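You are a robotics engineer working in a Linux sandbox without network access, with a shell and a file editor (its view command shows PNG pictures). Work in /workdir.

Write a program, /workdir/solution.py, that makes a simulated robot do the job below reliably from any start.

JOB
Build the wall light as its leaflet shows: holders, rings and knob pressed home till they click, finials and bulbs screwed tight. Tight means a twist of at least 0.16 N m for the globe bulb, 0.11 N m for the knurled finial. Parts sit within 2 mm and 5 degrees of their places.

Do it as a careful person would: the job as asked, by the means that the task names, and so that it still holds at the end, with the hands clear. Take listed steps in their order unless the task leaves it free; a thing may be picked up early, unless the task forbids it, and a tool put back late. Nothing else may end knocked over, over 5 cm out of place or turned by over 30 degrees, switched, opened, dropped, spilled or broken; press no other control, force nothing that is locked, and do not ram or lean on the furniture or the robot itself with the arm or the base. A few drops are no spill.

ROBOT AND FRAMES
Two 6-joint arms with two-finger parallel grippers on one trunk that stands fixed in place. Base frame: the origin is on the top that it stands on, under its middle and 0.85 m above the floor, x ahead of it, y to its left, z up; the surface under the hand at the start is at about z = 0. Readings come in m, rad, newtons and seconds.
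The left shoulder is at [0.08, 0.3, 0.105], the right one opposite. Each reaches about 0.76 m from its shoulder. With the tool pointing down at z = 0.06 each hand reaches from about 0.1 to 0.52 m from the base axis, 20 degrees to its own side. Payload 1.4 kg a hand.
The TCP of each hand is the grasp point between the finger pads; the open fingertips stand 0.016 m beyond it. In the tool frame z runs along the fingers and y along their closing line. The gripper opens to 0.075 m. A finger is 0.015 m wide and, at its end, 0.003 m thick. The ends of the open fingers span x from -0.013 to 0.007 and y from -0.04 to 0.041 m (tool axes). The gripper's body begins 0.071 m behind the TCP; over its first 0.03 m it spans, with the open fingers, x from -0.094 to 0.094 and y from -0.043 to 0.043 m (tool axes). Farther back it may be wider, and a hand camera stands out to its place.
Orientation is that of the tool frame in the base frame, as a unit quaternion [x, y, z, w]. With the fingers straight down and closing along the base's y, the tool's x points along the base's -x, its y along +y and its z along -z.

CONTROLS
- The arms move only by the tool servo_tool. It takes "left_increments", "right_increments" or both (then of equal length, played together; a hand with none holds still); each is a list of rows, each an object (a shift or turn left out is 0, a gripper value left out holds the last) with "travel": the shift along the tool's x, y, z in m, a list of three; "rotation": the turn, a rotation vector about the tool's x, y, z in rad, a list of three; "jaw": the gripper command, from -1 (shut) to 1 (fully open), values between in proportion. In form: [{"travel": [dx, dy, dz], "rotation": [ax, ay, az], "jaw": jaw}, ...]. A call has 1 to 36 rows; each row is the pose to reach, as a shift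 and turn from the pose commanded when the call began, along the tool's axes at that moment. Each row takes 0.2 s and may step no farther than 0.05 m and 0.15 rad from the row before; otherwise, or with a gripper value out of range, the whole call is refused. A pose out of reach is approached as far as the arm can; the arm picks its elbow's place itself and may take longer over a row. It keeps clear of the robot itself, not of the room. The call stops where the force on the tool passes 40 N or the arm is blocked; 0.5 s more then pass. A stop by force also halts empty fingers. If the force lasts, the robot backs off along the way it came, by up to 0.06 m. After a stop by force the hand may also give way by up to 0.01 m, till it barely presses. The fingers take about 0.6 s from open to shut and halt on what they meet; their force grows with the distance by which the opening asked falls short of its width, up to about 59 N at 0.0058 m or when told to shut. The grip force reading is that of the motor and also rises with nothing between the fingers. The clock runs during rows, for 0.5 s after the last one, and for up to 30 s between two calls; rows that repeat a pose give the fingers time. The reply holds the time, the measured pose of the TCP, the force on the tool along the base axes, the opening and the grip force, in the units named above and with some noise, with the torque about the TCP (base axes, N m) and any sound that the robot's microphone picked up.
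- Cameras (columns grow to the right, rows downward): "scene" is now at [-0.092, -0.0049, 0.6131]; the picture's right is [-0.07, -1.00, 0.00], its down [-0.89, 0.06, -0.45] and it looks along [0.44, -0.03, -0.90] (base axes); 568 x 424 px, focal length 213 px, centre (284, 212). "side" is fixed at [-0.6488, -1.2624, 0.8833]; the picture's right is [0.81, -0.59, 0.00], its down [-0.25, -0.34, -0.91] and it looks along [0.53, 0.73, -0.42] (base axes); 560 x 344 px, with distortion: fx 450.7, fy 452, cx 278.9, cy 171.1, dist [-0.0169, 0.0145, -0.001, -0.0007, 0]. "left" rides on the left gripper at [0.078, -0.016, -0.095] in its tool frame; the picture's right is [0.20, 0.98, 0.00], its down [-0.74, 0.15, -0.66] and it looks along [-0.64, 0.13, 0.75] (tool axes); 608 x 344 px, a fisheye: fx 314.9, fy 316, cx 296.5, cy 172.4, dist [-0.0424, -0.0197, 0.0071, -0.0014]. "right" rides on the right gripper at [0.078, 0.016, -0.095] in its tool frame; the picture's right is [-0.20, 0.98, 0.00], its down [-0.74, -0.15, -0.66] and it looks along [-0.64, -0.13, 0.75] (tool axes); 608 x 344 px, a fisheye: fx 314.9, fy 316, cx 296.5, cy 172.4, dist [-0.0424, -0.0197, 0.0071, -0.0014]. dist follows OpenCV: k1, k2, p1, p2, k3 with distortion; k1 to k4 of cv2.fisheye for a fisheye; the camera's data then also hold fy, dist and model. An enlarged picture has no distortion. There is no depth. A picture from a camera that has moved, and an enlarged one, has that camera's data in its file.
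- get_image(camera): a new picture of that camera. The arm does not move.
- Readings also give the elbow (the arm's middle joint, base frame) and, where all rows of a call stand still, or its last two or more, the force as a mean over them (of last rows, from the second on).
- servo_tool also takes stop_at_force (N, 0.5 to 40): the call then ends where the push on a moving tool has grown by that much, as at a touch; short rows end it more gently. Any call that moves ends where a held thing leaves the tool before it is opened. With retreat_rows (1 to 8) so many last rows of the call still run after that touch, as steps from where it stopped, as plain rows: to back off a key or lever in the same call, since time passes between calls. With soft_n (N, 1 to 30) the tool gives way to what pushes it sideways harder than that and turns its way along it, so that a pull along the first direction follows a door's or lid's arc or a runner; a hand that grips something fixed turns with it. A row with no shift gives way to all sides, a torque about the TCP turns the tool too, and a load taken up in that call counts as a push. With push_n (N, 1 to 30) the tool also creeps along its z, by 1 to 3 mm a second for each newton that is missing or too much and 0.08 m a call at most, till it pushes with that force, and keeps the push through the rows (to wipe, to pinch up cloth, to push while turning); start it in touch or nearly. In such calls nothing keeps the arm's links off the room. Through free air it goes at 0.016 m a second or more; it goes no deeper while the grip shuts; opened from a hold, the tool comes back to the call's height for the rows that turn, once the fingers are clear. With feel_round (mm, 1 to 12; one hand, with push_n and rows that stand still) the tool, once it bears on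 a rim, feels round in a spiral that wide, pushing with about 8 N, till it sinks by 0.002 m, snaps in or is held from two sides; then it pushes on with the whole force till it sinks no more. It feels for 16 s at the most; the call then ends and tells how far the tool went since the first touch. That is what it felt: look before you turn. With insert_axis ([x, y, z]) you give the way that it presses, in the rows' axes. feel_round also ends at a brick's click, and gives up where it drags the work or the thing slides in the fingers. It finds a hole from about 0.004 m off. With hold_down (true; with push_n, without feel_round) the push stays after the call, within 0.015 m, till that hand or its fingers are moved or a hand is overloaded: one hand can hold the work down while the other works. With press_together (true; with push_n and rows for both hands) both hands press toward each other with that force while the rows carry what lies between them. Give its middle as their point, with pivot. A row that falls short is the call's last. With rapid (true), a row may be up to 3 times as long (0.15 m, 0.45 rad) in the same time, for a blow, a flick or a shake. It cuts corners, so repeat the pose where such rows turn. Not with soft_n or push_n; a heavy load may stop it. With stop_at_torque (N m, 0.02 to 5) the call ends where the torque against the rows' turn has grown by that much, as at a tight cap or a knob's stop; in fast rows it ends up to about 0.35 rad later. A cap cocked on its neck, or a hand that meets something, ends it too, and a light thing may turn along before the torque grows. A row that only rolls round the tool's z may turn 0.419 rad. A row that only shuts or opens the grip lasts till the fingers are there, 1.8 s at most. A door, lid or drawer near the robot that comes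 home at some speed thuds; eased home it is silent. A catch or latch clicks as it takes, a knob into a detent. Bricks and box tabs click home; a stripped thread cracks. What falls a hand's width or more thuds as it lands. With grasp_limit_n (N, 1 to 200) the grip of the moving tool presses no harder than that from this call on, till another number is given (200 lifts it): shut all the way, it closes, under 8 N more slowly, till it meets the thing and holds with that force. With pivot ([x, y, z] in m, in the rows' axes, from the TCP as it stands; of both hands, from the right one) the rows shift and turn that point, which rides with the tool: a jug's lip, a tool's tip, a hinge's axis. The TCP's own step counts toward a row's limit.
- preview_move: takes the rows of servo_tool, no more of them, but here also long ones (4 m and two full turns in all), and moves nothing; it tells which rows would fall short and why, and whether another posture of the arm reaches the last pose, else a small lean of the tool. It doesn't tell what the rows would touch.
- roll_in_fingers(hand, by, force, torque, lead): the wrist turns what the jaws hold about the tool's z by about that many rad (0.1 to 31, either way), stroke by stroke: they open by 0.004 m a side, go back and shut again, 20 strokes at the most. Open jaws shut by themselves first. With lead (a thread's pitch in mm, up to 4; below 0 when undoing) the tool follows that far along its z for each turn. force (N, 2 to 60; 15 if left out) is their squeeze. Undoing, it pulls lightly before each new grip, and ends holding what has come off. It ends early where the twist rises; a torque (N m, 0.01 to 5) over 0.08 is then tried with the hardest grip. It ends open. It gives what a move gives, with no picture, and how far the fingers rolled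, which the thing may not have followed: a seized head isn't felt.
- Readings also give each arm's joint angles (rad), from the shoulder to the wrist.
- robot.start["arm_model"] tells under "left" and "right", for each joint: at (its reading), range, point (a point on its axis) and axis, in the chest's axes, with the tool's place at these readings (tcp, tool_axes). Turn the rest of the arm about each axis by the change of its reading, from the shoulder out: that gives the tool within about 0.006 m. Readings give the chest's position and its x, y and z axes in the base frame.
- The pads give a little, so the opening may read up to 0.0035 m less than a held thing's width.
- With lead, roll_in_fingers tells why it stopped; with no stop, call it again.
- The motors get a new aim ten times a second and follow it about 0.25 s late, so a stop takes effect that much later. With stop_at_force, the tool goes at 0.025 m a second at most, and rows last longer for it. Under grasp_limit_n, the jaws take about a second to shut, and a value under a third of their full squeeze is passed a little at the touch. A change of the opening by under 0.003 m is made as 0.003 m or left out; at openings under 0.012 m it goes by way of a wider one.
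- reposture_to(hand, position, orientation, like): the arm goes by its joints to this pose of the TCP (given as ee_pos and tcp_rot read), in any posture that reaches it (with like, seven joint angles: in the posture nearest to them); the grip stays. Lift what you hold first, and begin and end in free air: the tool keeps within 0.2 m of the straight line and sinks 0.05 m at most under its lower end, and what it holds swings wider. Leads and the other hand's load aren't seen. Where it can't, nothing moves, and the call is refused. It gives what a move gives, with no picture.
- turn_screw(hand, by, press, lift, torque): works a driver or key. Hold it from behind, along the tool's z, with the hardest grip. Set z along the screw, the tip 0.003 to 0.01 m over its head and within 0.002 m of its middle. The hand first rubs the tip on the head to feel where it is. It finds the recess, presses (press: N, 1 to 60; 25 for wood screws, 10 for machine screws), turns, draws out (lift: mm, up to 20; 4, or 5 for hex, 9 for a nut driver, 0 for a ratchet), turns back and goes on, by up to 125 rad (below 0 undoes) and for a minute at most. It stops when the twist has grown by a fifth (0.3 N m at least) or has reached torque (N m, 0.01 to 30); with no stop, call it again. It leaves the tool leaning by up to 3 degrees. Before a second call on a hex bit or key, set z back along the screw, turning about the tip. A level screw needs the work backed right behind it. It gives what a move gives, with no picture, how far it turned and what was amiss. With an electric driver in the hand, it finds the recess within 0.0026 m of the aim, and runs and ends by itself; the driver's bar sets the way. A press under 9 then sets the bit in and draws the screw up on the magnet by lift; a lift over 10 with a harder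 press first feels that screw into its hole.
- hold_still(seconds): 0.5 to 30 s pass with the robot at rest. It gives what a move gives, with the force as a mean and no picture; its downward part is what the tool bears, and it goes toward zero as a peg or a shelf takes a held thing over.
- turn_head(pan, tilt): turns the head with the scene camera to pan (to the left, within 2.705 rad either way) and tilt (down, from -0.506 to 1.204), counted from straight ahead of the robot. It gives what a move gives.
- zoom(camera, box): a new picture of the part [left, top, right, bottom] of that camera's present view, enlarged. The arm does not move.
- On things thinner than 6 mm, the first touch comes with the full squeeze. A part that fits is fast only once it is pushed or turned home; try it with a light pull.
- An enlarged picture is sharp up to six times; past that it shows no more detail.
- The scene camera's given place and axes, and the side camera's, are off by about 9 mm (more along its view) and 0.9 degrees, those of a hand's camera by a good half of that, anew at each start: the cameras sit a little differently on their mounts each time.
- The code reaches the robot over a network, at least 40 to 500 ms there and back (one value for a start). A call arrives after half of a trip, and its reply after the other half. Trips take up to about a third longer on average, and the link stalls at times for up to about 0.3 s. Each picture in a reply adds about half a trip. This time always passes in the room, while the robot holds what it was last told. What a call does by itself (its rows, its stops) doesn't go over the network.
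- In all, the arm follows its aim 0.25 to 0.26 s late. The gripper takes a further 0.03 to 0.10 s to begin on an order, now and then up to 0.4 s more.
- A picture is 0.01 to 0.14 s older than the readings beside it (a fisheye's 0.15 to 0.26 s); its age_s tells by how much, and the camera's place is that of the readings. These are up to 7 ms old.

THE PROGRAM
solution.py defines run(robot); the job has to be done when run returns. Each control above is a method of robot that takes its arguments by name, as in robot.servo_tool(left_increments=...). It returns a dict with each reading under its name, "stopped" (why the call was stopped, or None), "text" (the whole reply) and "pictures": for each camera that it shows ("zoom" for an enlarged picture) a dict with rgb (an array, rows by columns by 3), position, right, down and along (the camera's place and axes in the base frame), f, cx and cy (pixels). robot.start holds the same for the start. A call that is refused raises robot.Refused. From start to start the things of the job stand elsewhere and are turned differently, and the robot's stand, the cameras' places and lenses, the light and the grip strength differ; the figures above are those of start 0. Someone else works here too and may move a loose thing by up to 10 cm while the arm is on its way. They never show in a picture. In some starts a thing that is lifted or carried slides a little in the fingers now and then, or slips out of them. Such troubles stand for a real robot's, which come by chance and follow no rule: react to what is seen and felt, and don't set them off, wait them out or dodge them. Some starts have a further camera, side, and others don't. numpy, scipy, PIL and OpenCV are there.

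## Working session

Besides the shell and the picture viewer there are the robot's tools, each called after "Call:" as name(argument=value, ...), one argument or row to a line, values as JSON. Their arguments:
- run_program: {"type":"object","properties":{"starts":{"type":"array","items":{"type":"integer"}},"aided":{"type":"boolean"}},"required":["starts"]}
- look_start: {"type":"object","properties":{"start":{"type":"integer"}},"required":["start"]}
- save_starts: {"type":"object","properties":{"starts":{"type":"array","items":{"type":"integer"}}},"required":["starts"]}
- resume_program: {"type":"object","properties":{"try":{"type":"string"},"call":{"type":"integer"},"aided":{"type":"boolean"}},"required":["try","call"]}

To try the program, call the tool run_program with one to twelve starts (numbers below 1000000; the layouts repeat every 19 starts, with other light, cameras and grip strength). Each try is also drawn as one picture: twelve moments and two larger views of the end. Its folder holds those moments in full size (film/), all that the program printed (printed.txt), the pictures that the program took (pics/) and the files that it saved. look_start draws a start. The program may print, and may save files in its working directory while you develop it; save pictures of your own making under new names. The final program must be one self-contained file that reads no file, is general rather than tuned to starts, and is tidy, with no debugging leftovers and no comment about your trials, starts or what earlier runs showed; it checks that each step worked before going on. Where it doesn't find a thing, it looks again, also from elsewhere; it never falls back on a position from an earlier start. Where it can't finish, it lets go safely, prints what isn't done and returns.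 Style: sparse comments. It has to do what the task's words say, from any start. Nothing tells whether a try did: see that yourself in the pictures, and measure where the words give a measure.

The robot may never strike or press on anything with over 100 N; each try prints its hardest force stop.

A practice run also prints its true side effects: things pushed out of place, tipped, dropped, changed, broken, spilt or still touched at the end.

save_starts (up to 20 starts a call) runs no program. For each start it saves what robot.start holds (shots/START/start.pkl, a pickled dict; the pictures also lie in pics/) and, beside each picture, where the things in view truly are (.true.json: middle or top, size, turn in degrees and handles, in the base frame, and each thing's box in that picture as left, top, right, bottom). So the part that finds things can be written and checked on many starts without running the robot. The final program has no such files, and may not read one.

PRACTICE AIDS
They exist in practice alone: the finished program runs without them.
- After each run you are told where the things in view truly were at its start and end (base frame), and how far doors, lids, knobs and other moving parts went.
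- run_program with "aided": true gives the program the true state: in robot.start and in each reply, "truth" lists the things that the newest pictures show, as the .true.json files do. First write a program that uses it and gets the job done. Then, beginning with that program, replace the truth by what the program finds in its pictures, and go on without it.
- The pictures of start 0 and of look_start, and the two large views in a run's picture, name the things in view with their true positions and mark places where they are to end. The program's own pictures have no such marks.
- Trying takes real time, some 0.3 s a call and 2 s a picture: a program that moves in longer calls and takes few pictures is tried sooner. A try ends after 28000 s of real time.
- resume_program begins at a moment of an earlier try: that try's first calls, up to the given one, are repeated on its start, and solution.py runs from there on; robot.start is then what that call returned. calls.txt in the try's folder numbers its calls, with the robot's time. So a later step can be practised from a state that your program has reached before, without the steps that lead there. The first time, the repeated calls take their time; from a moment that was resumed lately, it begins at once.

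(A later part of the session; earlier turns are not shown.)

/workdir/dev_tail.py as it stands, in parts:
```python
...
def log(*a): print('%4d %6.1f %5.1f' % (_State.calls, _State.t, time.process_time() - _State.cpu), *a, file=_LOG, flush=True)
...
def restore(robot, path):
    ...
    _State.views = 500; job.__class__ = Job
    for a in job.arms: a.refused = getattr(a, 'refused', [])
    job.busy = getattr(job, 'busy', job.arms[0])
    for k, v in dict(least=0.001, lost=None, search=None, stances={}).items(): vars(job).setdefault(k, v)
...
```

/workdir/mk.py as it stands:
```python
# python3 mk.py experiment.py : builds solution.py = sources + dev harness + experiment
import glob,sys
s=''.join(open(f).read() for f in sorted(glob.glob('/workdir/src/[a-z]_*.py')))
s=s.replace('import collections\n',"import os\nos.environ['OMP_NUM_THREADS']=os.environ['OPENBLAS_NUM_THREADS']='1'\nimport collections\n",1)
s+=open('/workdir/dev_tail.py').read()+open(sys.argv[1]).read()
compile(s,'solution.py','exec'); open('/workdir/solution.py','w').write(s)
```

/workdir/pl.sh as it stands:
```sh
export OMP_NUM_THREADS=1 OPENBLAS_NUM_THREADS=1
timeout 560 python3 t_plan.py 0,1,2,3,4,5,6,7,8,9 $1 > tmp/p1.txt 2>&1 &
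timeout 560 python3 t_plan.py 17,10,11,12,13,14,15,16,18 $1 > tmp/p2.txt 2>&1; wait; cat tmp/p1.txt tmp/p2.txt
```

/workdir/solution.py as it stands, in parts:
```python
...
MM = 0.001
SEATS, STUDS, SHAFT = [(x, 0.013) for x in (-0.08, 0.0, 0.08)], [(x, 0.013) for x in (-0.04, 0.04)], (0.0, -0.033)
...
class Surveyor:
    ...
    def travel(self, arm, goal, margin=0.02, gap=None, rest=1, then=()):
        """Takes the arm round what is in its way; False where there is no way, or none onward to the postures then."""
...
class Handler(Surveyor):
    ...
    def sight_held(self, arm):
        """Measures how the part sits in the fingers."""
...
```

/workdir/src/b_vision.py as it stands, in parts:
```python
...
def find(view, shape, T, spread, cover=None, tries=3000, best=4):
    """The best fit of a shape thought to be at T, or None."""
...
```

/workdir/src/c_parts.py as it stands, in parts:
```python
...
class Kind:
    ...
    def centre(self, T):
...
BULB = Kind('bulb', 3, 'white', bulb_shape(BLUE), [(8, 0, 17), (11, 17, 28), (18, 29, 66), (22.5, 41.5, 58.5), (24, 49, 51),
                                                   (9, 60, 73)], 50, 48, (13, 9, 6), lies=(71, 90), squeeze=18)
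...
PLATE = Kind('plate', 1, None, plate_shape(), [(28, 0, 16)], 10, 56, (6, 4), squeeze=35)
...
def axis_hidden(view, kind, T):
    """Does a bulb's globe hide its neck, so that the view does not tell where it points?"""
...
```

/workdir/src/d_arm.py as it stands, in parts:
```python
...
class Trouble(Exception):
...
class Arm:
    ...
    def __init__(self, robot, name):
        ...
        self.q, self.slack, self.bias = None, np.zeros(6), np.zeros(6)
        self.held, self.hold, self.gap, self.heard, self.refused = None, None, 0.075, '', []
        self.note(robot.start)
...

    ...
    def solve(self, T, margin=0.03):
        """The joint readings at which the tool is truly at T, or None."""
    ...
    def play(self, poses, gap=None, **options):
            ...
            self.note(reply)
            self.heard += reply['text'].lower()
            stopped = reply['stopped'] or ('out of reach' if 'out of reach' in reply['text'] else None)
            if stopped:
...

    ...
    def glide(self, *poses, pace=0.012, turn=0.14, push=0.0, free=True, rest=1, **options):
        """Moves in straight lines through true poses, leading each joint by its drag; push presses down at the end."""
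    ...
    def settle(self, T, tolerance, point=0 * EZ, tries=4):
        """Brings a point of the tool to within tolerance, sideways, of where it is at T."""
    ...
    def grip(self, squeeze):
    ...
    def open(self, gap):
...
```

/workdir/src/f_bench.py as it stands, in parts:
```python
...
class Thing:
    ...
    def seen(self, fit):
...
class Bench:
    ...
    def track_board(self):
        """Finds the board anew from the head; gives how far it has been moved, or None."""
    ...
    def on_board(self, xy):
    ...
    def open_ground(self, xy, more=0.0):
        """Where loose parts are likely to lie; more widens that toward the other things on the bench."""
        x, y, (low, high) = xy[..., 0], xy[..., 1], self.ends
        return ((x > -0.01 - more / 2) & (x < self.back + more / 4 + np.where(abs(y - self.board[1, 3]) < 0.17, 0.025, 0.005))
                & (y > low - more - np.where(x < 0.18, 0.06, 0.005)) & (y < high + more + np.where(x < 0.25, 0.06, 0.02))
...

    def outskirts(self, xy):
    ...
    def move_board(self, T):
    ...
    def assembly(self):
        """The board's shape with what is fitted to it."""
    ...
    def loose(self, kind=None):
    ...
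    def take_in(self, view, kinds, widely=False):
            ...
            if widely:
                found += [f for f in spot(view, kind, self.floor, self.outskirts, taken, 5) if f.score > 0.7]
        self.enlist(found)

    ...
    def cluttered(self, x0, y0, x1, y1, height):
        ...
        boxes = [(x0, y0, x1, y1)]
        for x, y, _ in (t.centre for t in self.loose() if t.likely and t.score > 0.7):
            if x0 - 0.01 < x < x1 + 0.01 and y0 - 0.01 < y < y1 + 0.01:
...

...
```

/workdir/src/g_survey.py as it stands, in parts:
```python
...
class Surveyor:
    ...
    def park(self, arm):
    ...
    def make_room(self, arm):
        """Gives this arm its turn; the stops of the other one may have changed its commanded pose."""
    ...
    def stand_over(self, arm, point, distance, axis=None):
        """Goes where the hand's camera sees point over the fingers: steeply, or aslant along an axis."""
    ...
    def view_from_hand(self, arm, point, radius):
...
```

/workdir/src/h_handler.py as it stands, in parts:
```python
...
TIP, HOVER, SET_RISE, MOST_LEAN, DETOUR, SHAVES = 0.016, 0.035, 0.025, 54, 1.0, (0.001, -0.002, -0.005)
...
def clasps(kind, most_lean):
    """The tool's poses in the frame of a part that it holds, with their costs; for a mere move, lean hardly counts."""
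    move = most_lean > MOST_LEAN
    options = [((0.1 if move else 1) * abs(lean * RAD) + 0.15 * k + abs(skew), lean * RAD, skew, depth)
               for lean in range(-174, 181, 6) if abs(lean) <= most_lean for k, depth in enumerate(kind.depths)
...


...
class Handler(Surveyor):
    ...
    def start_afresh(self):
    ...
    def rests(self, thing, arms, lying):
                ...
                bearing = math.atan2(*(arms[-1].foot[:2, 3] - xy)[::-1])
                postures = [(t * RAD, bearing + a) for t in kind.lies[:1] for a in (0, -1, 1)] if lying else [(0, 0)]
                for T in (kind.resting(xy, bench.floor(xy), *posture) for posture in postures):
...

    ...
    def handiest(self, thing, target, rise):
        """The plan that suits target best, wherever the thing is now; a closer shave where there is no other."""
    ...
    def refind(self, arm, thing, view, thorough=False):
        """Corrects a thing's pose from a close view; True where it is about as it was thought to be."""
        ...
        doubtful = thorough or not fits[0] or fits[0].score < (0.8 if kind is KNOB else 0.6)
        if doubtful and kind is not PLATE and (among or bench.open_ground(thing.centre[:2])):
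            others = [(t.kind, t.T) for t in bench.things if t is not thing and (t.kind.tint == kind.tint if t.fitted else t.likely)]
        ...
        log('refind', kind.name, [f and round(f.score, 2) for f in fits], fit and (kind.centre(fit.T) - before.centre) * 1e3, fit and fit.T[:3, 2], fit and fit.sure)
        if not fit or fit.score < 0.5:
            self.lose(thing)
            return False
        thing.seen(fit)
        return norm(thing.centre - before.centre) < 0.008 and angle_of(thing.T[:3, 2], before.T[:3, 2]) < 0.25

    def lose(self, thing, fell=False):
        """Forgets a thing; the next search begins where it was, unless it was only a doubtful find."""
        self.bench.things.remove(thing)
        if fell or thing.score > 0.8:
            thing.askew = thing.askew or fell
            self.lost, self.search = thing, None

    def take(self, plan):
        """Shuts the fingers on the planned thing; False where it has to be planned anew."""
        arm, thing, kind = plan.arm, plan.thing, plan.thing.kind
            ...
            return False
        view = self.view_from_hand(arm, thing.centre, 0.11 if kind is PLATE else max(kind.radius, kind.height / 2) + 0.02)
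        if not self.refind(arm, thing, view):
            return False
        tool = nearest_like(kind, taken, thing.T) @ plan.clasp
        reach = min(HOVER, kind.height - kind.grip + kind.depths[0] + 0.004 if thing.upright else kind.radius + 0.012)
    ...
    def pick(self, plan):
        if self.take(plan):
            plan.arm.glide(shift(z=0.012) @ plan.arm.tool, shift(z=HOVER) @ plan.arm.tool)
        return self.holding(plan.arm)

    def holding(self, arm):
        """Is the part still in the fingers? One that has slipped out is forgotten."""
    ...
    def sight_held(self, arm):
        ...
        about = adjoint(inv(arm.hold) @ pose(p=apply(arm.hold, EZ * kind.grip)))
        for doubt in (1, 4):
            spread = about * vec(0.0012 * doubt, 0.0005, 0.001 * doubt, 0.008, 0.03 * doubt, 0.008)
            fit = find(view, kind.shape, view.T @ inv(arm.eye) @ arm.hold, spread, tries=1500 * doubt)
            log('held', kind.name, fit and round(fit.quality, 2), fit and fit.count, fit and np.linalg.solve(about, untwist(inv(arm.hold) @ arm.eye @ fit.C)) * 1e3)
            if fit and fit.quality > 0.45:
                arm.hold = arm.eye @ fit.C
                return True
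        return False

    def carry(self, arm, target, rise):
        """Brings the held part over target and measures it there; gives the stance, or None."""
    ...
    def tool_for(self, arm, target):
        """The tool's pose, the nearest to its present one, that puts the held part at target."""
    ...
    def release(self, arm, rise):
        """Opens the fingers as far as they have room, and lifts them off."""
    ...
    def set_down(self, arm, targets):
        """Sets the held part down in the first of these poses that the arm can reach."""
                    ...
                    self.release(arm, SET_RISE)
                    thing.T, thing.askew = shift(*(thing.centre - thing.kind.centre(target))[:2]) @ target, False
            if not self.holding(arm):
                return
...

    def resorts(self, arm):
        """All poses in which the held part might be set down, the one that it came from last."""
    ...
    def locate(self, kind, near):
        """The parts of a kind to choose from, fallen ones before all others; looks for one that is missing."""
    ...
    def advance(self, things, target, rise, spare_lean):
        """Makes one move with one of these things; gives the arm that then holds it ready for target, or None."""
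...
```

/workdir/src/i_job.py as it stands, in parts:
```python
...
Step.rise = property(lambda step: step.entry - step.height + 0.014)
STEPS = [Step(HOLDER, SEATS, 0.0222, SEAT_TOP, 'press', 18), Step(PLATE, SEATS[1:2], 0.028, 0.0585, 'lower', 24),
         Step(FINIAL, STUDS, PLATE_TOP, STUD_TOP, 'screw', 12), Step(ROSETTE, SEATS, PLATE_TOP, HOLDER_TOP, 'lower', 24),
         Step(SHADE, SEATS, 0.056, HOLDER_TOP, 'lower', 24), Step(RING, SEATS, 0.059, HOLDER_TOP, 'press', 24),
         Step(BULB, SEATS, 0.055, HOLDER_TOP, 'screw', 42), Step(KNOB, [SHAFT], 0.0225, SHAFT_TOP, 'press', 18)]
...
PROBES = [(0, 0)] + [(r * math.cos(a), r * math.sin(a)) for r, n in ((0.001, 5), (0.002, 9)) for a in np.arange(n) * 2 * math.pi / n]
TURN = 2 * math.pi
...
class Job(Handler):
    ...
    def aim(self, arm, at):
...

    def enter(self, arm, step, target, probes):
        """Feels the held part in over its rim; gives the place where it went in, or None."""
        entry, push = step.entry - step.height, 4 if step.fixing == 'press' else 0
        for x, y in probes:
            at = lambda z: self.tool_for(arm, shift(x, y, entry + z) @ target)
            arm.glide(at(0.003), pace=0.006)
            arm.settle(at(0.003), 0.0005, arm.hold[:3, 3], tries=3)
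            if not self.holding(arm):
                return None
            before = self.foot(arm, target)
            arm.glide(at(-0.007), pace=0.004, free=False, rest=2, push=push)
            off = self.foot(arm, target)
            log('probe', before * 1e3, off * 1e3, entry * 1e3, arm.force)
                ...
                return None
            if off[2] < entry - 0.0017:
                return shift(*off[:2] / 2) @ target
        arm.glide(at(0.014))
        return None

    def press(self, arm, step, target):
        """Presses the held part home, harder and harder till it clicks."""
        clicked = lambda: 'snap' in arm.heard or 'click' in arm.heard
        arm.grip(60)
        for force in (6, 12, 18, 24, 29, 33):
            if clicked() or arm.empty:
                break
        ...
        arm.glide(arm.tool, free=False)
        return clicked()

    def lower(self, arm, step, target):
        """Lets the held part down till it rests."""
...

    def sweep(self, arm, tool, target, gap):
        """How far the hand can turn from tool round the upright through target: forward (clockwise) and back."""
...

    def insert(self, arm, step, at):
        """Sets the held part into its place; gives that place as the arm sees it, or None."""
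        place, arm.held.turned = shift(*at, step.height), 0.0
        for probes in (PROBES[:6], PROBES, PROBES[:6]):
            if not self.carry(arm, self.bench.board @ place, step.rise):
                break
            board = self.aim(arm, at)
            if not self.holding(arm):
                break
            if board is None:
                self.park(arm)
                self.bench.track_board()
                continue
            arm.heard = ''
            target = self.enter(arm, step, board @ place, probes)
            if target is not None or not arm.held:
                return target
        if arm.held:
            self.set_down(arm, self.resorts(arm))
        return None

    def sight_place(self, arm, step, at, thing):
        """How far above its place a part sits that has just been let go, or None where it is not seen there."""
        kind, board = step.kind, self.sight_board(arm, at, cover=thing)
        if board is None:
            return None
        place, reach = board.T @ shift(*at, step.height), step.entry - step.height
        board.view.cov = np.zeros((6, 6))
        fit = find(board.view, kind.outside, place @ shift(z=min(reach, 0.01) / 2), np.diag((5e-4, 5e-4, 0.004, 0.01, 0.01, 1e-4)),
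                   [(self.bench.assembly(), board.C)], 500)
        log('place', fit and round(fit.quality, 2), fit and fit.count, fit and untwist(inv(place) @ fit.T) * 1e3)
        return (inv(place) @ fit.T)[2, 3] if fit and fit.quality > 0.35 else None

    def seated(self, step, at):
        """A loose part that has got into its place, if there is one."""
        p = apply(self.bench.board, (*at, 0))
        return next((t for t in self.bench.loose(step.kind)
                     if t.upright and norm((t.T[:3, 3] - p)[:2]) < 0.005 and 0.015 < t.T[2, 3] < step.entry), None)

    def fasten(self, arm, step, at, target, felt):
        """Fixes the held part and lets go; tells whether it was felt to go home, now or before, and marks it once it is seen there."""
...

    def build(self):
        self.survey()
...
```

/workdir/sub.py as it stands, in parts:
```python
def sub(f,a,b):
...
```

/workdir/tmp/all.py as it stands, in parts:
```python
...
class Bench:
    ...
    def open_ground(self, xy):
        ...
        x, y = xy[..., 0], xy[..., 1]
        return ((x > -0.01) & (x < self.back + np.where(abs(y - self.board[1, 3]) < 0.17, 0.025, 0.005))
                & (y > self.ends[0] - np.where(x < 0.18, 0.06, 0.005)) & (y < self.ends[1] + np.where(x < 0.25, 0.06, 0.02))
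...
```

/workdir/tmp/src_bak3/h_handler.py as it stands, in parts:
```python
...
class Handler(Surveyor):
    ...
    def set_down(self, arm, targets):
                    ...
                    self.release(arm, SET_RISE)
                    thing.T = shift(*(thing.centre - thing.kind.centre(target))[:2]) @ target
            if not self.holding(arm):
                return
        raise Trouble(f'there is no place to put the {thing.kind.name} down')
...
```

```bash
cd /workdir && python3 - <<'E'
exec(open('sub.py').read())
sub('f',"(x < self.back + more / 4 + np.where","(x < self.back + np.where")
sub('f',"more widens that toward the other things on the bench.","more widens that toward the things beside the trays.")
sub('f',"self.outskirts, taken, 5) if f.score > 0.7]","self.outskirts, taken, 5) if f.score > 0.63]")
sub('f',"if t.likely and t.score > 0.7):","if t.likely):")
# --- handler
sub('h','''    """The tool's poses in the frame of a part that it holds, with their costs; for a mere move, lean hardly counts."""
    move = most_lean > MOST_LEAN
    options = [((0.1 if move else 1) * abs(lean * RAD) + 0.15 * k + abs(skew), lean * RAD, skew, depth)''',
'''    """The tool's poses in the frame of a part that it holds, with their costs. For a mere move, lean hardly counts;
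    to fit a bulb, the camera should see its cap."""
    move = most_lean > MOST_LEAN
    worth = lambda lean: 0.1 * abs(lean * RAD) if move else abs(lean * RAD) + 2 * (kind is BULB and lean < 0)
    options = [(worth(lean) + 0.15 * k + abs(skew), lean * RAD, skew, depth)''')
sub('h',"postures = [(t * RAD, bearing + a) for t in kind.lies[:1] for a in (0, -1, 1)] if lying else [(0, 0)]",
"bearings = bearing + (vec(0, -1.2, 1.2, -1.9, 1.9) if kind is BULB else vec(0, -1, 1))\n                postures = [(t * RAD, a) for t in kind.lies[:1] for a in bearings] if lying else [(0, 0)]")
sub('h',"""        if doubtful and kind is not PLATE and (among or bench.open_ground(thing.centre[:2])):""","""        if doubtful and kind is not PLATE and (among or bench.open_ground(thing.centre[:2], 0.1)):""")
sub('h',"""        if not fit or fit.score < 0.5:
            self.lose(thing)
            return False
        thing.seen(fit)
""","""        if fit and thing.score > 0.8 and norm(kind.centre(fit.T) - thing.centre) < 0.004:
            fit.score = max(fit.score, 0.85 * fit.quality)
        if not fit or fit.score < (0.62 if bench.outskirts(thing.centre[:2]) else 0.5):
            self.lose(thing)
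            return False
        thing.seen(fit)
""")
sub('h',"""        if fell or thing.score > 0.8:
""","""        fell = fell or self.bench.on_board(thing.centre[:2])
        if fell or thing.score > 0.8:
""")
sub('h',"""    def take(self, plan):
        \"\"\"Shuts the fingers on the planned thing; False where it has to be planned anew.\"\"\"""","""    def recheck(self, arm, thing):
        kind = thing.kind
        size = 0.11 if kind is PLATE else max(kind.radius, kind.height / 2) + 0.02
        return self.refind(arm, thing, self.view_from_hand(arm, thing.centre, size))

    def take(self, plan, recheck):
        \"\"\"Shuts the fingers on the planned thing; False where it has to be planned anew.\"\"\"""")
sub('h',"""        view = self.view_from_hand(arm, thing.centre, 0.11 if kind is PLATE else max(kind.radius, kind.height / 2) + 0.02)
        if not self.refind(arm, thing, view):
            return False
""","""        if not recheck(arm, thing):
            if thing not in self.bench.things:
                arm.refused.append(planned)
            return False
""")
sub('h',"        if self.take(plan):\n","        if self.take(plan, self.recheck):\n")
sub('h',"""        for doubt in (1, 4):
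            spread = about * vec(0.0012 * doubt, 0.0005, 0.001 * doubt, 0.008, 0.03 * doubt, 0.008)
            fit = find(view, kind.shape, view.T @ inv(arm.eye) @ arm.hold, spread, tries=1500 * doubt)
            log('held', kind.name, fit and round(fit.quality, 2), fit and fit.count, fit and np.linalg.solve(about, untwist(inv(arm.hold) @ arm.eye @ fit.C)) * 1e3)
            if fit and fit.quality > 0.45:
                arm.hold = arm.eye @ fit.C
                return True
        return False
""","""        T, shape, fits = view.T @ inv(arm.eye) @ arm.hold, kind.outside if kind is BULB else kind.shape, []
        tilt = 0.001 if axis_hidden(view, kind, T) else 0.03 if kind.height > 0.03 else 0.008
        for doubt, tilt in ((1, tilt), (4, 0.1 if tilt > 0.001 else tilt)):
            spread = about * vec(0.0012 * doubt, 0.0005, 0.001 * doubt, 0.008, tilt, 0.008)
            fits += filter(None, [find(view, shape, T, spread, tries=1500 * doubt)])
        log('held', kind.name, *('%.2f %s' % (f.quality, np.linalg.solve(about, untwist(inv(arm.hold) @ arm.eye @ f.C)) * 1e3) for f in fits))
        fit = max(fits, key=lambda f: f.quality - 0.1 * fits.index(f), default=None)
        if fit and fit.quality > 0.42:
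            arm.hold = arm.eye @ fit.C
            return True
        return False
""")
sub('h',"""                    thing.T, thing.askew = shift(*(thing.centre - thing.kind.centre(target))[:2]) @ target, False
""","""                    thing.T = shift(*(thing.centre - thing.kind.centre(target))[:2]) @ target
                    thing.askew, thing.sharpness = False, 1000
""")
# --- job
s=open('src/i_job.py').read()
a,b=s.index("    def lower(self"),s.index("    def sweep(self")
s=s[:a]+'''    def wiggle(self, arm, target, heights, size, turns):
        """Moves the held part between two heights in small circles; the plate swivels as well."""
        poses = []
        for share in np.linspace(0, 1, 8 * turns + 1)[1:]:
            radius, angle = size * math.sin(math.pi * share) ** 0.5, share * turns * TURN
            aside = shift(*radius * heading(angle)[:2], np.interp(share, (0, 1), heights))
            poses.append(self.tool_for(arm, aside @ target @ spin(12 * radius * math.sin(1.6 * angle))))
        arm.glide(*poses, pace=0.002, turn=0.012, free=False)
        log('wiggle', np.array(heights) * 1e3, self.foot(arm, target) * 1e3, arm.force)
        return self.foot(arm, target)[2]

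    def lower(self, arm, step, target, size):
        """Wiggles the held part down till it rests; where it sticks, it is drawn off again. Gives its place, or None."""
        entry = step.entry - step.height
        self.hover(arm, shift(z=entry + 0.003) @ target)
        levels = [entry + 0.001, *np.linspace(entry - 0.005, -0.003, round(entry / 0.009) + 1)]
        for k, heights in enumerate(zip(levels, levels[1:])):
            height = self.wiggle(arm, target, heights, 0.001 if k else size, 2 if k else 4)
            if not self.holding(arm):
                return None
            if height > heights[1] + (0.005 if k else 0.003):
                self.wiggle(arm, target, (height, entry + 0.002), 0.001, 2)
                arm.glide(self.tool_for(arm, shift(z=step.rise) @ target))
                return None
        arm.glide(arm.tool, free=False)
        return target

'''+s[b:]
open('src/i_job.py','w').write(s)
sub('i','''    def enter(self, arm, step, target, probes):
        """Feels the held part in over its rim; gives the place where it went in, or None."""
        entry, push = step.entry - step.height, 4 if step.fixing == 'press' else 0
        for x, y in probes:
            at = lambda z: self.tool_for(arm, shift(x, y, entry + z) @ target)
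            arm.glide(at(0.003), pace=0.006)
            arm.settle(at(0.003), 0.0005, arm.hold[:3, 3], tries=3)
            if not self.holding(arm):
                return None
            before = self.foot(arm, target)
            arm.glide(at(-0.007), pace=0.004, free=False, rest=2, push=push)
''','''    def hover(self, arm, T):
        arm.glide(self.tool_for(arm, T), pace=0.006)
        arm.settle(self.tool_for(arm, T), 0.0005, arm.hold[:3, 3], tries=3)

    def enter(self, arm, step, target, size):
        """Feels the held part in over its rim, at places up to size aside; gives the place where it went in, or None."""
        entry, push = step.entry - step.height, 4 if step.fixing == 'press' else 0
        for x, y in (p for p in PROBES if norm(p) < size):
            at = lambda z: shift(x, y, entry + z) @ target
            self.hover(arm, at(0.003))
            if not self.holding(arm):
                return None
            before = self.foot(arm, target)
            arm.glide(self.tool_for(arm, at(-0.007)), pace=0.004, free=False, rest=2, push=push)
''')
sub('i',"""            if off[2] < entry - 0.0017:
                return shift(*off[:2] / 2) @ target
        arm.glide(at(0.014))
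""","""            if off[2] < entry - 0.0017 or (push and arm.clicked):
                return shift(*off[:2] / 2) @ target
        arm.glide(self.tool_for(arm, at(0.014)))
""")
sub('i',"""        clicked = lambda: 'snap' in arm.heard or 'click' in arm.heard
        arm.grip(60)
        for force in (6, 12, 18, 24, 29, 33):
            if clicked() or arm.empty:""","""        arm.grip(60)
        for force in (6, 12, 18, 24, 29, 33):
            if arm.clicked or arm.empty:""")
sub('i',"        return clicked()\n","        return arm.clicked\n")
sub('d',"self.held, self.hold, self.gap, self.heard, self.refused = None, None, 0.075, '', []","self.held, self.hold, self.gap, self.clicked, self.refused = None, None, 0.075, False, []")
sub('d',"            self.heard += reply['text'].lower()\n","            self.clicked |= any(sound in reply['text'].lower() for sound in ('snap', 'click'))\n")
s=open('src/i_job.py').read()
a,b=s.index("    def insert(self"),s.index("    def build(self")
s=s[:a]+'''    def insert(self, arm, step, at):
        """Sets the held part into its place; gives that place as the arm sees it, or None."""
        place, arm.held.turned = shift(*at, step.height), 0.0
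        for size in (0.0012, 0.0021, 0.0015):
            if not self.carry(arm, self.bench.board @ place, step.rise):
                break
            board = self.aim(arm, at)
            if not self.holding(arm):
                break
            if board is None:
                self.park(arm)
                self.bench.track_board()
                continue
            arm.clicked = False
            target = (self.enter if step.fixing else self.lower)(arm, step, board @ place, size)
            if target is not None or not arm.held:
                return target
        if arm.held:
            self.set_down(arm, self.resorts(arm))
        return None

    def sight_place(self, step, at, arm, thing):
        """Measures how high a part sits over its place; False where it is not seen there."""
        kind, board = step.kind, self.sight_board(arm, at, cover=thing)
        if board is None:
            return False
        place, reach = shift(*at, step.height), step.entry - step.height
        board.view.cov = np.zeros((6, 6))
        guess = board.T @ shift(z=min(reach, 0.01) / 2) @ place
        fit = find(board.view, kind.outside, guess, np.diag((5e-4, 5e-4, 0.004, 0.01, 0.01, 1e-4)), [(self.bench.assembly(), board.C)], 500)
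        log('place', fit and round(fit.quality, 2), fit and fit.count, fit and untwist(inv(board.T @ place) @ fit.T) * 1e3)
        if not fit or fit.quality < 0.35:
            return False
        high = (inv(board.T @ place) @ fit.T)[2, 3]
        thing.T, thing.askew = board.level @ shift(z=high) @ place, not -0.005 < high < reach
        thing.height = high
        return True

    def seated(self, step, at):
        """A loose part that has got into its place, if there is one."""
        p = apply(self.bench.board, (*at, 0))
        return next((t for t in self.bench.loose(step.kind) if t.upright and norm((t.T[:3, 3] - p)[:2]) < 0.005
                     and step.height - 0.005 < t.T[2, 3] < (step.entry if step.fixing else step.height + 0.003)), None)

    def check(self, arm, step, at, thing, play):
        """Marks a part as fitted once it is seen within play of its place."""
        sight = lambda: self.sight_place(step, at, arm, thing)
        if not (sight() or (self.stand_over(arm, thing.centre, 0.2) and sight())):
            self.lose(thing, fell=True)
        elif abs(thing.height) < play:
            thing.place = shift(*at, step.height)
            self.bench.move_board(self.bench.board)
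        elif not step.fixing:
            thing.askew = True
        log('DONE' if thing.fitted else 'FAILED', step.kind.name, at, play)

    def fit(self, step, at):
        """Fits one part; after a mishap it takes the part anew, where it sits or wherever it has got to."""
        bench, place, tries, felt = self.bench, shift(*at, step.height), 0, False
        self.start_afresh()
        refusals = lambda: sum(len(arm.refused) for arm in self.arms)
        while not any(t.fitted and np.array_equal(t.place, place) and t.kind is step.kind for t in bench.things):
            if tries > 20:
                raise Trouble(f'the {step.kind.name} will not go home')
            things, before = self.locate(step.kind, apply(bench.board, (*at, 0))), refusals()
            seated, target = self.seated(step, at), None
            if seated:
                plan = self.handiest(seated, seated.T, 0.01)
                log('retake', plan.arm.name, seated.centre * 1e3)
                arm, plan.arm.clicked = plan.arm, False
                if not step.fixing:
                    self.make_room(arm)
                    self.check(arm, step, at, seated, 0.0025)
                elif self.take(plan, functools.partial(self.sight_place, step, at)):
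                    target = pose(bench.board[:3, :3], (*seated.T[:2, 3], step.height))
            else:
                arm, felt = self.advance(things, bench.board @ place, step.rise, step.lean), False
                target = arm and self.insert(arm, step, at)
            if target is not None:
                thing = arm.held
                felt = not step.fixing or getattr(self, step.fixing)(arm, step, target) or felt
                self.release(arm, step.rise)
                self.check(arm, step, at, thing, 0.0035 if felt else 0.0016 if seated and step.fixing == 'press' else 0)
            tries += 3 if target is not None else 0.3 if refusals() > before else 1

'''+s[b:]
s=s.replace("'lower', 24)","None, 24)")
open('src/i_job.py','w').write(s)
E
grep -n "heard\|\.height" src/i_job.py | head -30; bash pl.sh bulb
```

```text
7:Step.rise = property(lambda step: step.entry - step.height + 0.014)
64:        entry, push = step.entry - step.height, 4 if step.fixing == 'press' else 0
105:        entry = step.entry - step.height
173:        place, arm.held.turned = shift(*at, step.height), 0.0
197:        place, reach = shift(*at, step.height), step.entry - step.height
206:        thing.height = high
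213:                     and step.height - 0.005 < t.T[2, 3] < (step.entry if step.fixing else step.height + 0.003)), None)
220:        elif abs(thing.height) < play:
221:            thing.place = shift(*at, step.height)
229:        bench, place, tries, felt = self.bench, shift(*at, step.height), 0, False
245:                    target = pose(bench.board[:3, :3], (*seated.T[:2, 3], step.height))
L0 4s bul r-18:3.6 | bul r78:4.0 r36:1.4
L1 18s bul r120:5.0 l36:1.3
L2 8s bul r-60:3.8 l36:1.4 | bul r-18:3.6
L3 13s bul r120:3.3[8s] l36:1.4 | bul r-48:4.1 l30:1.2
L4 12s 
L5 1s 
L6 13s bul l-12:3.5 | bul r-90:4.0 l30:1.3
L7 11s bul r66:4.5 l30:1.3
L8 1s 
L9 5s bul l-42:6.5(-2) l36:1.3
L17 6s bul r-54:4.5 l30:1.2
L10 1s bul l-24:3.2
L11 1s bul r48:2.2
L12 13s bul r-96:4.1 l30:1.3 | bul r72:5.5(-2) l36:1.3
L13 9s MISSING finial | bul r-90:4.2 l30:1.3
L14 4s bul r102:3.1 l36:1.4
L15 1s 
L16 1s bul l-12:3.1
L18 4s bul r72:4.0 l30:1.3
```

```bash
cd /workdir && python3 - <<'E'
exec(open('sub.py').read())
sub('h',"abs(lean * RAD) + 2 * (kind is BULB and lean < 0)","abs(lean * RAD) + (kind is BULB) * (2 if lean < 0 else 0.4 * (lean < 10))")
sub('h',"""            spread = about * vec(0.0012 * doubt, 0.0005, 0.001 * doubt, 0.008, tilt, 0.008)
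""","""            skew = tilt if kind is BULB else 0.008
            spread = about * vec(0.0012 * doubt, 0.0005, 0.001 * doubt, skew, tilt, skew)
""")
s=open('src/i_job.py').read()
a,b=s.index("    def sight_place(self"),s.index("    def build(self")
s=s[:a]+'''    def sight_place(self, step, at, arm, thing):
        """Measures how high a part sits over its place; False where it is not seen there."""
        board = self.sight_board(arm, at, cover=thing)
        if board is None:
            return False
        place, reach = shift(*at, step.height), step.entry - step.height
        board.view.cov = np.zeros((6, 6))
        fit = find(board.view, step.kind.outside, board.T @ shift(z=min(reach, 0.01) / 2) @ place,
                   np.diag((5e-4, 5e-4, 0.004, 0.01, 0.01, 1e-4)), [(self.bench.assembly(), board.C)], 500)
        log('place', fit and round(fit.quality, 2), fit and fit.count, fit and untwist(inv(board.T @ place) @ fit.T) * 1e3)
        high = (inv(board.T @ place) @ fit.T)[2, 3] if fit and fit.quality > 0.35 else math.inf
        if -0.005 < high < reach:
            thing.T, thing.askew = self.bench.board @ shift(z=high) @ place, False
        return -0.005 < high < reach

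    def seen_seated(self, step, at, arm, thing):
        """Looks for a part in its place, if need be from a second viewpoint; one that is not there counts as fallen."""
        sight = lambda: self.sight_place(step, at, arm, thing)
        home = arm.q
        if sight() or (self.stand_over(arm, thing.centre, 0.2) and sight() and self.travel(arm, home)):
            return True
        self.lose(thing, fell=True)
        return False

    def seated(self, step, at):
        """A loose part that has got into its place, if there is one."""
        p = apply(self.bench.board, (*at, 0))
        return next((t for t in self.bench.loose(step.kind) if t.upright and norm((t.T[:3, 3] - p)[:2]) < 0.005
                     and step.height - 0.005 < t.T[2, 3] < step.entry), None)

    def retake(self, thing, step, at):
        """Takes a seated part where it sits; one that is not to be fixed is drawn off and set in anew."""
        plan = self.handiest(thing, thing.T, 0.01 if step.fixing else step.rise)
        log('retake', plan.arm.name, thing.centre * 1e3)
        arm, plan.arm.clicked = plan.arm, False
        if not self.take(plan, functools.partial(self.seen_seated, step, at)):
            return arm, None
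        target = pose(self.bench.board[:3, :3], (*thing.T[:2, 3], step.height))
        if step.fixing:
            return arm, target
        self.draw_off(arm, step, target)
        return arm, self.insert(arm, step, at) if self.holding(arm) else None

    def fit(self, step, at):
        """Fits one part; after a mishap it takes the part anew, where it sits or wherever it has got to."""
        bench, place, tries, felt = self.bench, shift(*at, step.height), 0, False
        self.start_afresh()
        refusals = lambda: sum(len(arm.refused) for arm in self.arms)
        while tries < 20:
            things, before = self.locate(step.kind, apply(bench.board, (*at, 0))), refusals()
            seated = self.seated(step, at)
            if seated:
                arm, target = self.retake(seated, step, at)
            else:
                arm, felt = self.advance(things, bench.board @ place, step.rise, step.lean), False
                target = arm and self.insert(arm, step, at)
            if target is not None:
                thing = arm.held
                felt = not step.fixing or getattr(self, step.fixing)(arm, step, target) or felt
                self.release(arm, step.rise)
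                play = 0.0035 if felt else 0.0016 if seated and step.fixing == 'press' else 0
                if self.seen_seated(step, at, arm, thing) and abs(thing.T[2, 3] - step.height) < play:
                    thing.place, thing.T = place, bench.board @ place
                    log('DONE', step.kind.name, at, felt)
                    return
                log('FAILED', step.kind.name, at, felt)
            tries += 3 if target is not None else 0.3 if refusals() > before else 1
        raise Trouble(f'the {step.kind.name} will not go home')

'''+s[b:]
open('src/i_job.py','w').write(s)
sub('i',"""                self.wiggle(arm, target, (height, entry + 0.002), 0.001, 2)
                arm.glide(self.tool_for(arm, shift(z=step.rise) @ target))
                return None
""","""                self.draw_off(arm, step, target)
                return None
""")
sub('i','''    def lower(self, arm, step, target, size):''','''    def draw_off(self, arm, step, target):
        self.wiggle(arm, target, (self.foot(arm, target)[2], step.entry - step.height + 0.002), 0.001, 2)
        arm.glide(self.tool_for(arm, shift(z=step.rise) @ target))

    def lower(self, arm, step, target, size):''')
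sub('dev_tail.py',"    for a in job.arms: a.refused = getattr(a, 'refused', [])\n","    for a in job.arms: a.refused = getattr(a, 'refused', []); a.clicked = False\n")
E
cat > ex/p1.py <<'E'
def develop(robot):
    job = restore(robot, '/workdir/runs/034_start50/ck_holder2.pkl')
    step, at = STEPS[1], SEATS[1]
    place = shift(*at, step.height)
    arm = job.advance(job.bench.loose(PLATE), job.bench.board @ place, step.rise, step.lean)
    for dx, dy, dyaw in [(0,0,0),(1,0,0),(-1,0,0),(0,1,0),(0,-1,0),(0,0,10),(0,0,-10),(1,1,10),(-1,-1,10),(0,2,0),(2,0,0),(0,0,20),(0,0,0)]:
        job.carry(arm, job.bench.board @ place, step.rise)
        board = job.aim(arm, at)
        target = board @ place @ shift(dx * MM, dy * MM) @ spin(dyaw * MM)
        ok = job.lower(arm, step, target, 0.0012) is not None
        log('RESULT', dx, dy, dyaw, ok); print(dx, dy, dyaw, ok)
        if ok:
            job.sight_held(arm)
            job.draw_off(arm, step, target)
E
python3 mk.py ex/p1.py && python3 -c "import ast;ast.parse(open('solution.py').read())"
```

```text
(no output)
```

Call:
resume_program(
  try="034_start50",
  call=231,
)

```text
start 50: the program ran to its end; ended at 424 s after 0 calls; force stops 1, the hardest at 40 N; side effects: none; picture: runs/035_start50/film.png
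truly, at the start (base frame, m): light backboard middle [0.292, 0.292, 0.027], turned 54.0 degrees; rosette middle [0.305, 0.505, 0.011], turned -90.0 degrees; amber shade middle [0.238, 0.076, 0.012], turned -90.0 degrees; rosette middle [0.295, 0.593, 0.011], turned -65.0 degrees; amber shade middle [0.238, -0.012, 0.012], turned -90.0 degrees; rosette middle [0.259, 0.684, 0.011], turned -149.0 degrees; amber shade middle [0.238, -0.1, 0.012], turned -90.0 degrees; cover plate middle [0.408, 0.59, 0.013], turned -90.0 degrees; lamp holder middle [0.073, 0.531, 0.013], turned -28.0 degrees; shade ring middle [0.316, 0.077, 0.013], turned -88.0 degrees; globe bulb middle [0.356, 0.083, 0.025], turned 146.0 degrees; lamp holder middle [0.174, 0.561, 0.012], turned 163.0 degrees; shade ring middle [0.306, 0.018, 0.013], turned 9.0 degrees; globe bulb middle [0.423, -0.017, 0.027], turned 77.0 degrees; lamp holder middle [0.242, 0.635, 0.017], turned 57.0 degrees; shade ring middle [0.323, -0.07, 0.013], turned 147.0 degrees
truly, at the end (base frame, m): light backboard middle [0.292, 0.292, 0.027], turned 54.0 degrees; rosette middle [0.305, 0.505, 0.011], turned -90.0 degrees; amber shade middle [0.238, 0.076, 0.012], turned -90.0 degrees; rosette middle [0.295, 0.593, 0.011], turned -65.0 degrees; amber shade middle [0.238, -0.012, 0.012], turned -90.0 degrees; rosette middle [0.259, 0.684, 0.011], turned -149.0 degrees; amber shade middle [0.238, -0.1, 0.012], turned -90.0 degrees; cover plate middle [0.408, 0.59, 0.013], turned -90.0 degrees; lamp holder middle [0.234, 0.235, 0.048], turned 155.0 degrees; shade ring middle [0.316, 0.077, 0.013], turned -88.0 degrees; globe bulb middle [0.356, 0.083, 0.025], turned 146.0 degrees; lamp holder middle [0.33, 0.365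, 0.048], turned -159.0 degrees; shade ring middle [0.306, 0.018, 0.013], turned 9.0 degrees; globe bulb middle [0.423, -0.017, 0.027], turned 77.0 degrees; lamp holder middle [0.282, 0.3, 0.048], turned -3.0 degrees; shade ring middle [0.323, -0.07, 0.013], turned 147.0 degrees
Traceback (most recent call last):
  File "solution.py", line 2422, in run
    develop(robot)
    ~~~~~~~^^^^^^^
  File "solution.py", line 2440, in develop
    job = restore(robot, '/workdir/runs/034_start50/ck_holder2.pkl')
  File "solution.py", line 2411, in restore
    for a in job.arms: a.body = Arm(robot, a.name).body if 'arm_model' in robot.start else a.body
                                ~~~^^^^^^^^^^^^^^^
  File "solution.py", line 900, in __init__
    self.lens = robot.start['pictures'][name]
                ~~~~~~~~~~~~~~~~~~~~~~~^^^^^^
KeyError: 'left'
```

```bash
cd /workdir && sed -i "/a.body = Arm(robot, a.name).body/d" dev_tail.py && python3 mk.py ex/p1.py
```

```text
(no output)
```

Call:
resume_program(
  try="034_start50",
  call=231,
)

```text
start 50: the program ran to its end; ended at 1087 s after 247 calls; force stops 0; side effects: vlight cover is still touched; picture: runs/036_start50/film.png
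truly, at the start (base frame, m): light backboard middle [0.292, 0.292, 0.027], turned 54.0 degrees; rosette middle [0.305, 0.505, 0.011], turned -90.0 degrees; amber shade middle [0.238, 0.076, 0.012], turned -90.0 degrees; rosette middle [0.295, 0.593, 0.011], turned -65.0 degrees; amber shade middle [0.238, -0.012, 0.012], turned -90.0 degrees; rosette middle [0.259, 0.684, 0.011], turned -149.0 degrees; amber shade middle [0.238, -0.1, 0.012], turned -90.0 degrees; cover plate middle [0.408, 0.59, 0.013], turned -90.0 degrees; lamp holder middle [0.073, 0.531, 0.013], turned -28.0 degrees; shade ring middle [0.316, 0.077, 0.013], turned -88.0 degrees; globe bulb middle [0.356, 0.083, 0.025], turned 146.0 degrees; lamp holder middle [0.174, 0.561, 0.012], turned 163.0 degrees; shade ring middle [0.306, 0.018, 0.013], turned 9.0 degrees; globe bulb middle [0.423, -0.017, 0.027], turned 77.0 degrees; lamp holder middle [0.242, 0.635, 0.017], turned 57.0 degrees; shade ring middle [0.323, -0.07, 0.013], turned 147.0 degrees
truly, at the end (base frame, m): light backboard middle [0.292, 0.292, 0.027], turned 54.0 degrees; rosette middle [0.305, 0.505, 0.011], turned -90.0 degrees; amber shade middle [0.238, 0.076, 0.012], turned -90.0 degrees; rosette middle [0.295, 0.593, 0.011], turned -65.0 degrees; amber shade middle [0.238, -0.012, 0.012], turned -90.0 degrees; rosette middle [0.259, 0.684, 0.011], turned -149.0 degrees; amber shade middle [0.238, -0.1, 0.012], turned -90.0 degrees; cover plate middle [0.282, 0.299, 0.079], turned -126.0 degrees; lamp holder middle [0.234, 0.235, 0.048], turned 155.0 degrees; shade ring middle [0.316, 0.077, 0.013], turned -88.0 degrees; globe bulb middle [0.356, 0.083, 0.025], turned 146.0 degrees; lamp holder middle [0.329, 0.364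, 0.048], turned -159.0 degrees; shade ring middle [0.306, 0.018, 0.013], turned 9.0 degrees; globe bulb middle [0.423, -0.017, 0.027], turned 77.0 degrees; lamp holder middle [0.282, 0.3, 0.048], turned -3.0 degrees; shade ring middle [0.323, -0.07, 0.013], turned 147.0 degrees
0 0 0 True
1 0 0 True
-1 0 0 True
0 1 0 True
0 -1 0 True
0 0 10 True
0 0 -10 True
1 1 10 False
-1 -1 10 True
0 2 0 True
2 0 0 False
0 0 20 False
0 0 0 True
```

```bash
cd /workdir; python3 lg.py 36:50 -a | grep -v "^[0-9]* board\|torque" | cut -c1-130 | head -64; python3 lg.py 36:50 -a | grep -B7 -A3 "False" | grep -v "^[0-9]* board" | cut -c1-130 | tail -32
```

```text
231 plan plate left direct cost 0.92 [396.91 590.13 11.48] lean 6 0.55 0.062 0.26 0.066 [268.28 299.4 36.] 0.001
233 refind plate [0.88] [-0.41 -0.85 -0.51] [-0. 0. 1.] True
236 at part None [-1.05 0.58 1.1] [-5.6 -4.7 -1.2]
238 gripped 0.055 32.0 [-0.17 -0.17 -0.14]
241 held plate 0.94 [-0.59 0.05 0.81 -2.57 -5.55 -1.45] 0.94 [-0.63 0.07 0.89 -3.11 -6.13 -1.14]
252 wiggle [31.5 25.5] [0.95 0.49 26.34] [-0.2 0. -1.]
253 wiggle [25.5 16.] [0.71 -0.1 14.77] [0.2 0.1 -1.2]
254 wiggle [16. 6.5] [0.88 -0. 5.93] [2.2 0.5 0.5]
255 wiggle [6.5 -3.] [0.94 0.49 0.29] [1.3 -0.3 3.5]
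256 RESULT 0 0 0 True
257 held plate 0.63 [0.48 -0.05 -0.4 2.05 -1.73 0.] 0.63 [0.49 -0.05 -0.41 2.22 -1.7 -0.01]
258 wiggle [0.66 32.5] [0.75 0.38 30.76] [-1. -1.8 -3.4]
261 held plate 0.91 [-0.32 0.1 0.42 -2.4 62.95 1.92] 0.94 [-0.16 0.08 0.17 -0.53 65.19 1.83]
272 wiggle [31.5 25.5] [0.45 0.08 25.39] [0.9 -1.4 -1.1]
273 wiggle [25.5 16.] [-0.07 0.18 15.08] [0. -1.2 -0.6]
274 wiggle [16. 6.5] [-0.05 0.34 5.54] [2.2 -0.5 -0.5]
275 wiggle [6.5 -3.] [0.74 0.49 0.14] [1.7 0.1 3.3]
276 RESULT 1 0 0 True
277 held plate 0.67 [0.38 -0.04 -0.45 0.91 2.87 0.34] 0.67 [0.4 -0.04 -0.48 1.42 3.05 0.23]
278 wiggle [0.33 32.5] [0.17 0.22 30.61] [0.2 -0.6 -3.1]
281 held plate 0.93 [-0.32 0.03 0.44 -1.49 54.14 1.95] 0.96 [-0.18 0.03 0.23 0.19 56.02 1.96]
291 wiggle [31.5 25.5] [1.27 1.38 24.87] [2.1 -0.4 -0.6]
292 wiggle [25.5 16.] [1.2 1.12 15.85] [1.4 -0.7 -0.3]
293 wiggle [16. 6.5] [1.04 1.12 6.92] [1. -1.1 0.]
294 wiggle [6.5 -3.] [1.63 0.73 0.13] [1.2 -0.7 3.2]
295 RESULT -1 0 0 True
296 held plate 0.59 [0.36 0. -0.42 2.4 -0.15 0.32] 0.59 [0.35 -0. -0.42 2.28 -0.1 0.3]
297 wiggle [0.41 32.5] [1.61 1.4 30.81] [0.3 -0.2 -3.9]
300 held plate 0.59 [0.44 -0.09 0.51 1.2 36.38 -1.13] 0.95 [0.05 0. 0.01 0.65 56.64 0.41]
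309 wiggle [31.5 25.5] [1.1 0.15 25.25] [2.5 -0.6 -0.4]
310 wiggle [25.5 16.] [1.17 0.16 17.89] [3.1 0.3 -0.5]
311 wiggle [16. 6.5] [0.4 0.05 7.56] [1.1 0.2 0.9]
312 wiggle [6.5 -3.] [1.32 -0.18 0.38] [2.7 -1.4 4.7]
313 RESULT 0 1 0 True
314 held plate 0.57 [-0.05 -0.02 -0.02 -0.95 -4.45 -0.24] 0.58 [-0.05 -0.02 -0.01 -1.11 -4.66 -0.17]
315 wiggle [0.37 32.5] [0.96 -0.03 30.78] [-0.3 -0.1 -3.5]
318 held plate 0.91 [0.1 -0. 0. -0.57 43.36 0.74] 0.91 [0.11 -0. -0.02 -0.16 44.18 0.46]
327 wiggle [31.5 25.5] [-0.49 1.12 25.85] [1.3 -0.4 -1.1]
328 wiggle [25.5 16.] [-0.27 0.78 16.49] [0.4 -0.4 -0.3]
329 wiggle [16. 6.5] [-0.24 0.64 6.16] [-0.8 -0.3 -2.]
330 wiggle [6.5 -3.] [0.42 0.72 0.41] [0.6 -1.4 2.]
331 RESULT 0 -1 0 True
332 held plate 0.58 [0.09 0. -0.16 2.54 -2.32 -1.52] 0.58 [0.09 0. -0.16 2.46 -2.41 -1.45]
333 wiggle [0.19 32.5] [-0.57 0.35 31.59] [-0.6 1.1 -3.]
336 held plate 0.91 [-0.01 -0.05 0.02 -0.71 29.29 1.04] 0.90 [0.01 -0.05 -0.01 -0.29 29.9 0.86]
346 wiggle [31.5 25.5] [0.07 0.31 24.26] [2.5 -0.6 -0.6]
347 wiggle [25.5 16.] [-0.04 0.31 15.] [1.5 -1.9 -0.2]
348 wiggle [16. 6.5] [0.31 0.33 7.16] [0. -1.1 1.]
349 wiggle [6.5 -3.] [1.31 0.62 0.57] [0.9 -1.9 4.4]
350 RESULT 0 0 10 True
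351 held plate 0.54 [0.1 -0.01 -0.12 2.98 2.45 -0.66] 0.54 [0.1 -0.01 -0.13 3.17 2.57 -0.75]
352 wiggle [0.49 32.5] [-0.38 0.65 30.66] [0.3 0.3 -3.]
355 held plate 0.91 [-0.02 -0.02 0.05 -2.87 29.12 1.05] 0.92 [-0.01 -0.02 0.04 -2.36 29.86 0.86]
364 wiggle [31.5 25.5] [-0.53 0.25 23.54] [0.8 -1.2 -0.6]
365 wiggle [25.5 16.] [-0.09 0.46 15.29] [0. -0.1 -1.8]
366 wiggle [16. 6.5] [-0.4 0.64 6.85] [1.2 -1.5 -0.5]
367 wiggle [6.5 -3.] [0.55 0.64 0.56] [0.6 -1.9 5.4]
368 RESULT 0 0 -10 True
369 held plate 0.58 [-0.12 0.02 0.06 4.28 1.7 -2.48] 0.57 [-0.12 0.02 0.07 4.36 1.77 -2.51]
370 wiggle [0.41 32.5] [-0.07 1.15 29.18] [-0.2 0.3 -3.9]
373 held plate 0.93 [0.23 -0.02 -0.14 -3.04 13.57 0.88] 0.92 [0.26 -0.02 -0.17 -2.12 13.98 0.54]
384 wiggle [31.5 25.5] [0.13 -0.89 26.93] [2. -0.8 -0.1]
385 wiggle [25.5 16.] [0.14 -0.47 17.26] [2.5 -0.4 -0.7]
386 wiggle [16. 6.5] [0.68 -0.53 14.08] [1.3 -0.4 6.]
384 wiggle [31.5 25.5] [0.13 -0.89 26.93] [2. -0.8 -0.1]
385 wiggle [25.5 16.] [0.14 -0.47 17.26] [2.5 -0.4 -0.7]
386 wiggle [16. 6.5] [0.68 -0.53 14.08] [1.3 -0.4 6.]
387 wiggle [14.08 32.5] [-0.29 -0.36 34.2] [2.9 -1.2 -0.2]
388 RESULT 1 1 10 False
390 held plate 0.91 [-0.06 -0.02 0.02 2.12 -7.42 -0.47] 0.92 [-0.06 -0.02 0.02 2.19 -7.6 -0.42]
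--
430 held plate 0.90 [0.04 -0.08 0.01 1.31 1.8 1.52] 0.90 [0.05 -0.08 0. 1.31 1.83 1.52]
441 wiggle [31.5 25.5] [2.65 1.58 32.6] [0.5 -2.1 6.3]
442 wiggle [32.6 32.5] [1.58 1.31 32.91] [2.9 -1.1 -0.3]
443 RESULT 2 0 0 False
445 held plate 0.93 [-0.03 0.03 -0.01 -1.46 8.85 0.27] 0.93 [-0.03 0.03 -0.02 -1.35 9.05 0.16]
455 wiggle [31.5 25.5] [1.29 0.01 28.86] [1.6 -0.5 1.3]
456 wiggle [28.86 32.5] [1.06 0.44 32.67] [1.7 0. -2.2]
457 RESULT 0 0 20 False
459 held plate 0.92 [0.16 0.02 -0.15 1.63 44.44 -0.43] 0.93 [0.19 0.02 -0.19 2.59 45.23 -0.84]
```

```bash
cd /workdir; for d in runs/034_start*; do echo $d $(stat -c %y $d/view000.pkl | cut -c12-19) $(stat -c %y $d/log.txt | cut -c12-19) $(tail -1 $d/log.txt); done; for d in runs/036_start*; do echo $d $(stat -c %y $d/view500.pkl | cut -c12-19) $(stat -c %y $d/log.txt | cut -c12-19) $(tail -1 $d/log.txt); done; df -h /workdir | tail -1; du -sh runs
```

```text
runs/034_start48 01:23:16 02:23:33 1121 2091.3 149.7 end
runs/034_start49 01:22:51 02:44:23 1211 2722.4 110.9 end
runs/034_start50 01:22:48 01:36:42 320 604.3 73.6 end
runs/034_start51 01:23:24 01:50:36 626 1225.3 90.7 end
runs/034_start52 01:23:25 01:40:52 400 748.4 60.6 end
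runs/034_start53 01:23:54 01:34:13 185 445.6 127.8 end
runs/034_start54 01:23:21 01:53:18 588 1360.0 67.5 end
runs/034_start55 01:23:52 01:41:12 375 794.9 93.1 end
runs/034_start56 01:22:51 01:41:03 461 852.8 109.7 end
runs/034_start57 01:22:50 02:42:42 1458 2618.8 147.8 end
runs/036_start50 04:04:26 04:22:54 478 1086.8 46.7 end
/dev/vda        252G  6.5G   75G   8% /
4.9G	runs
```

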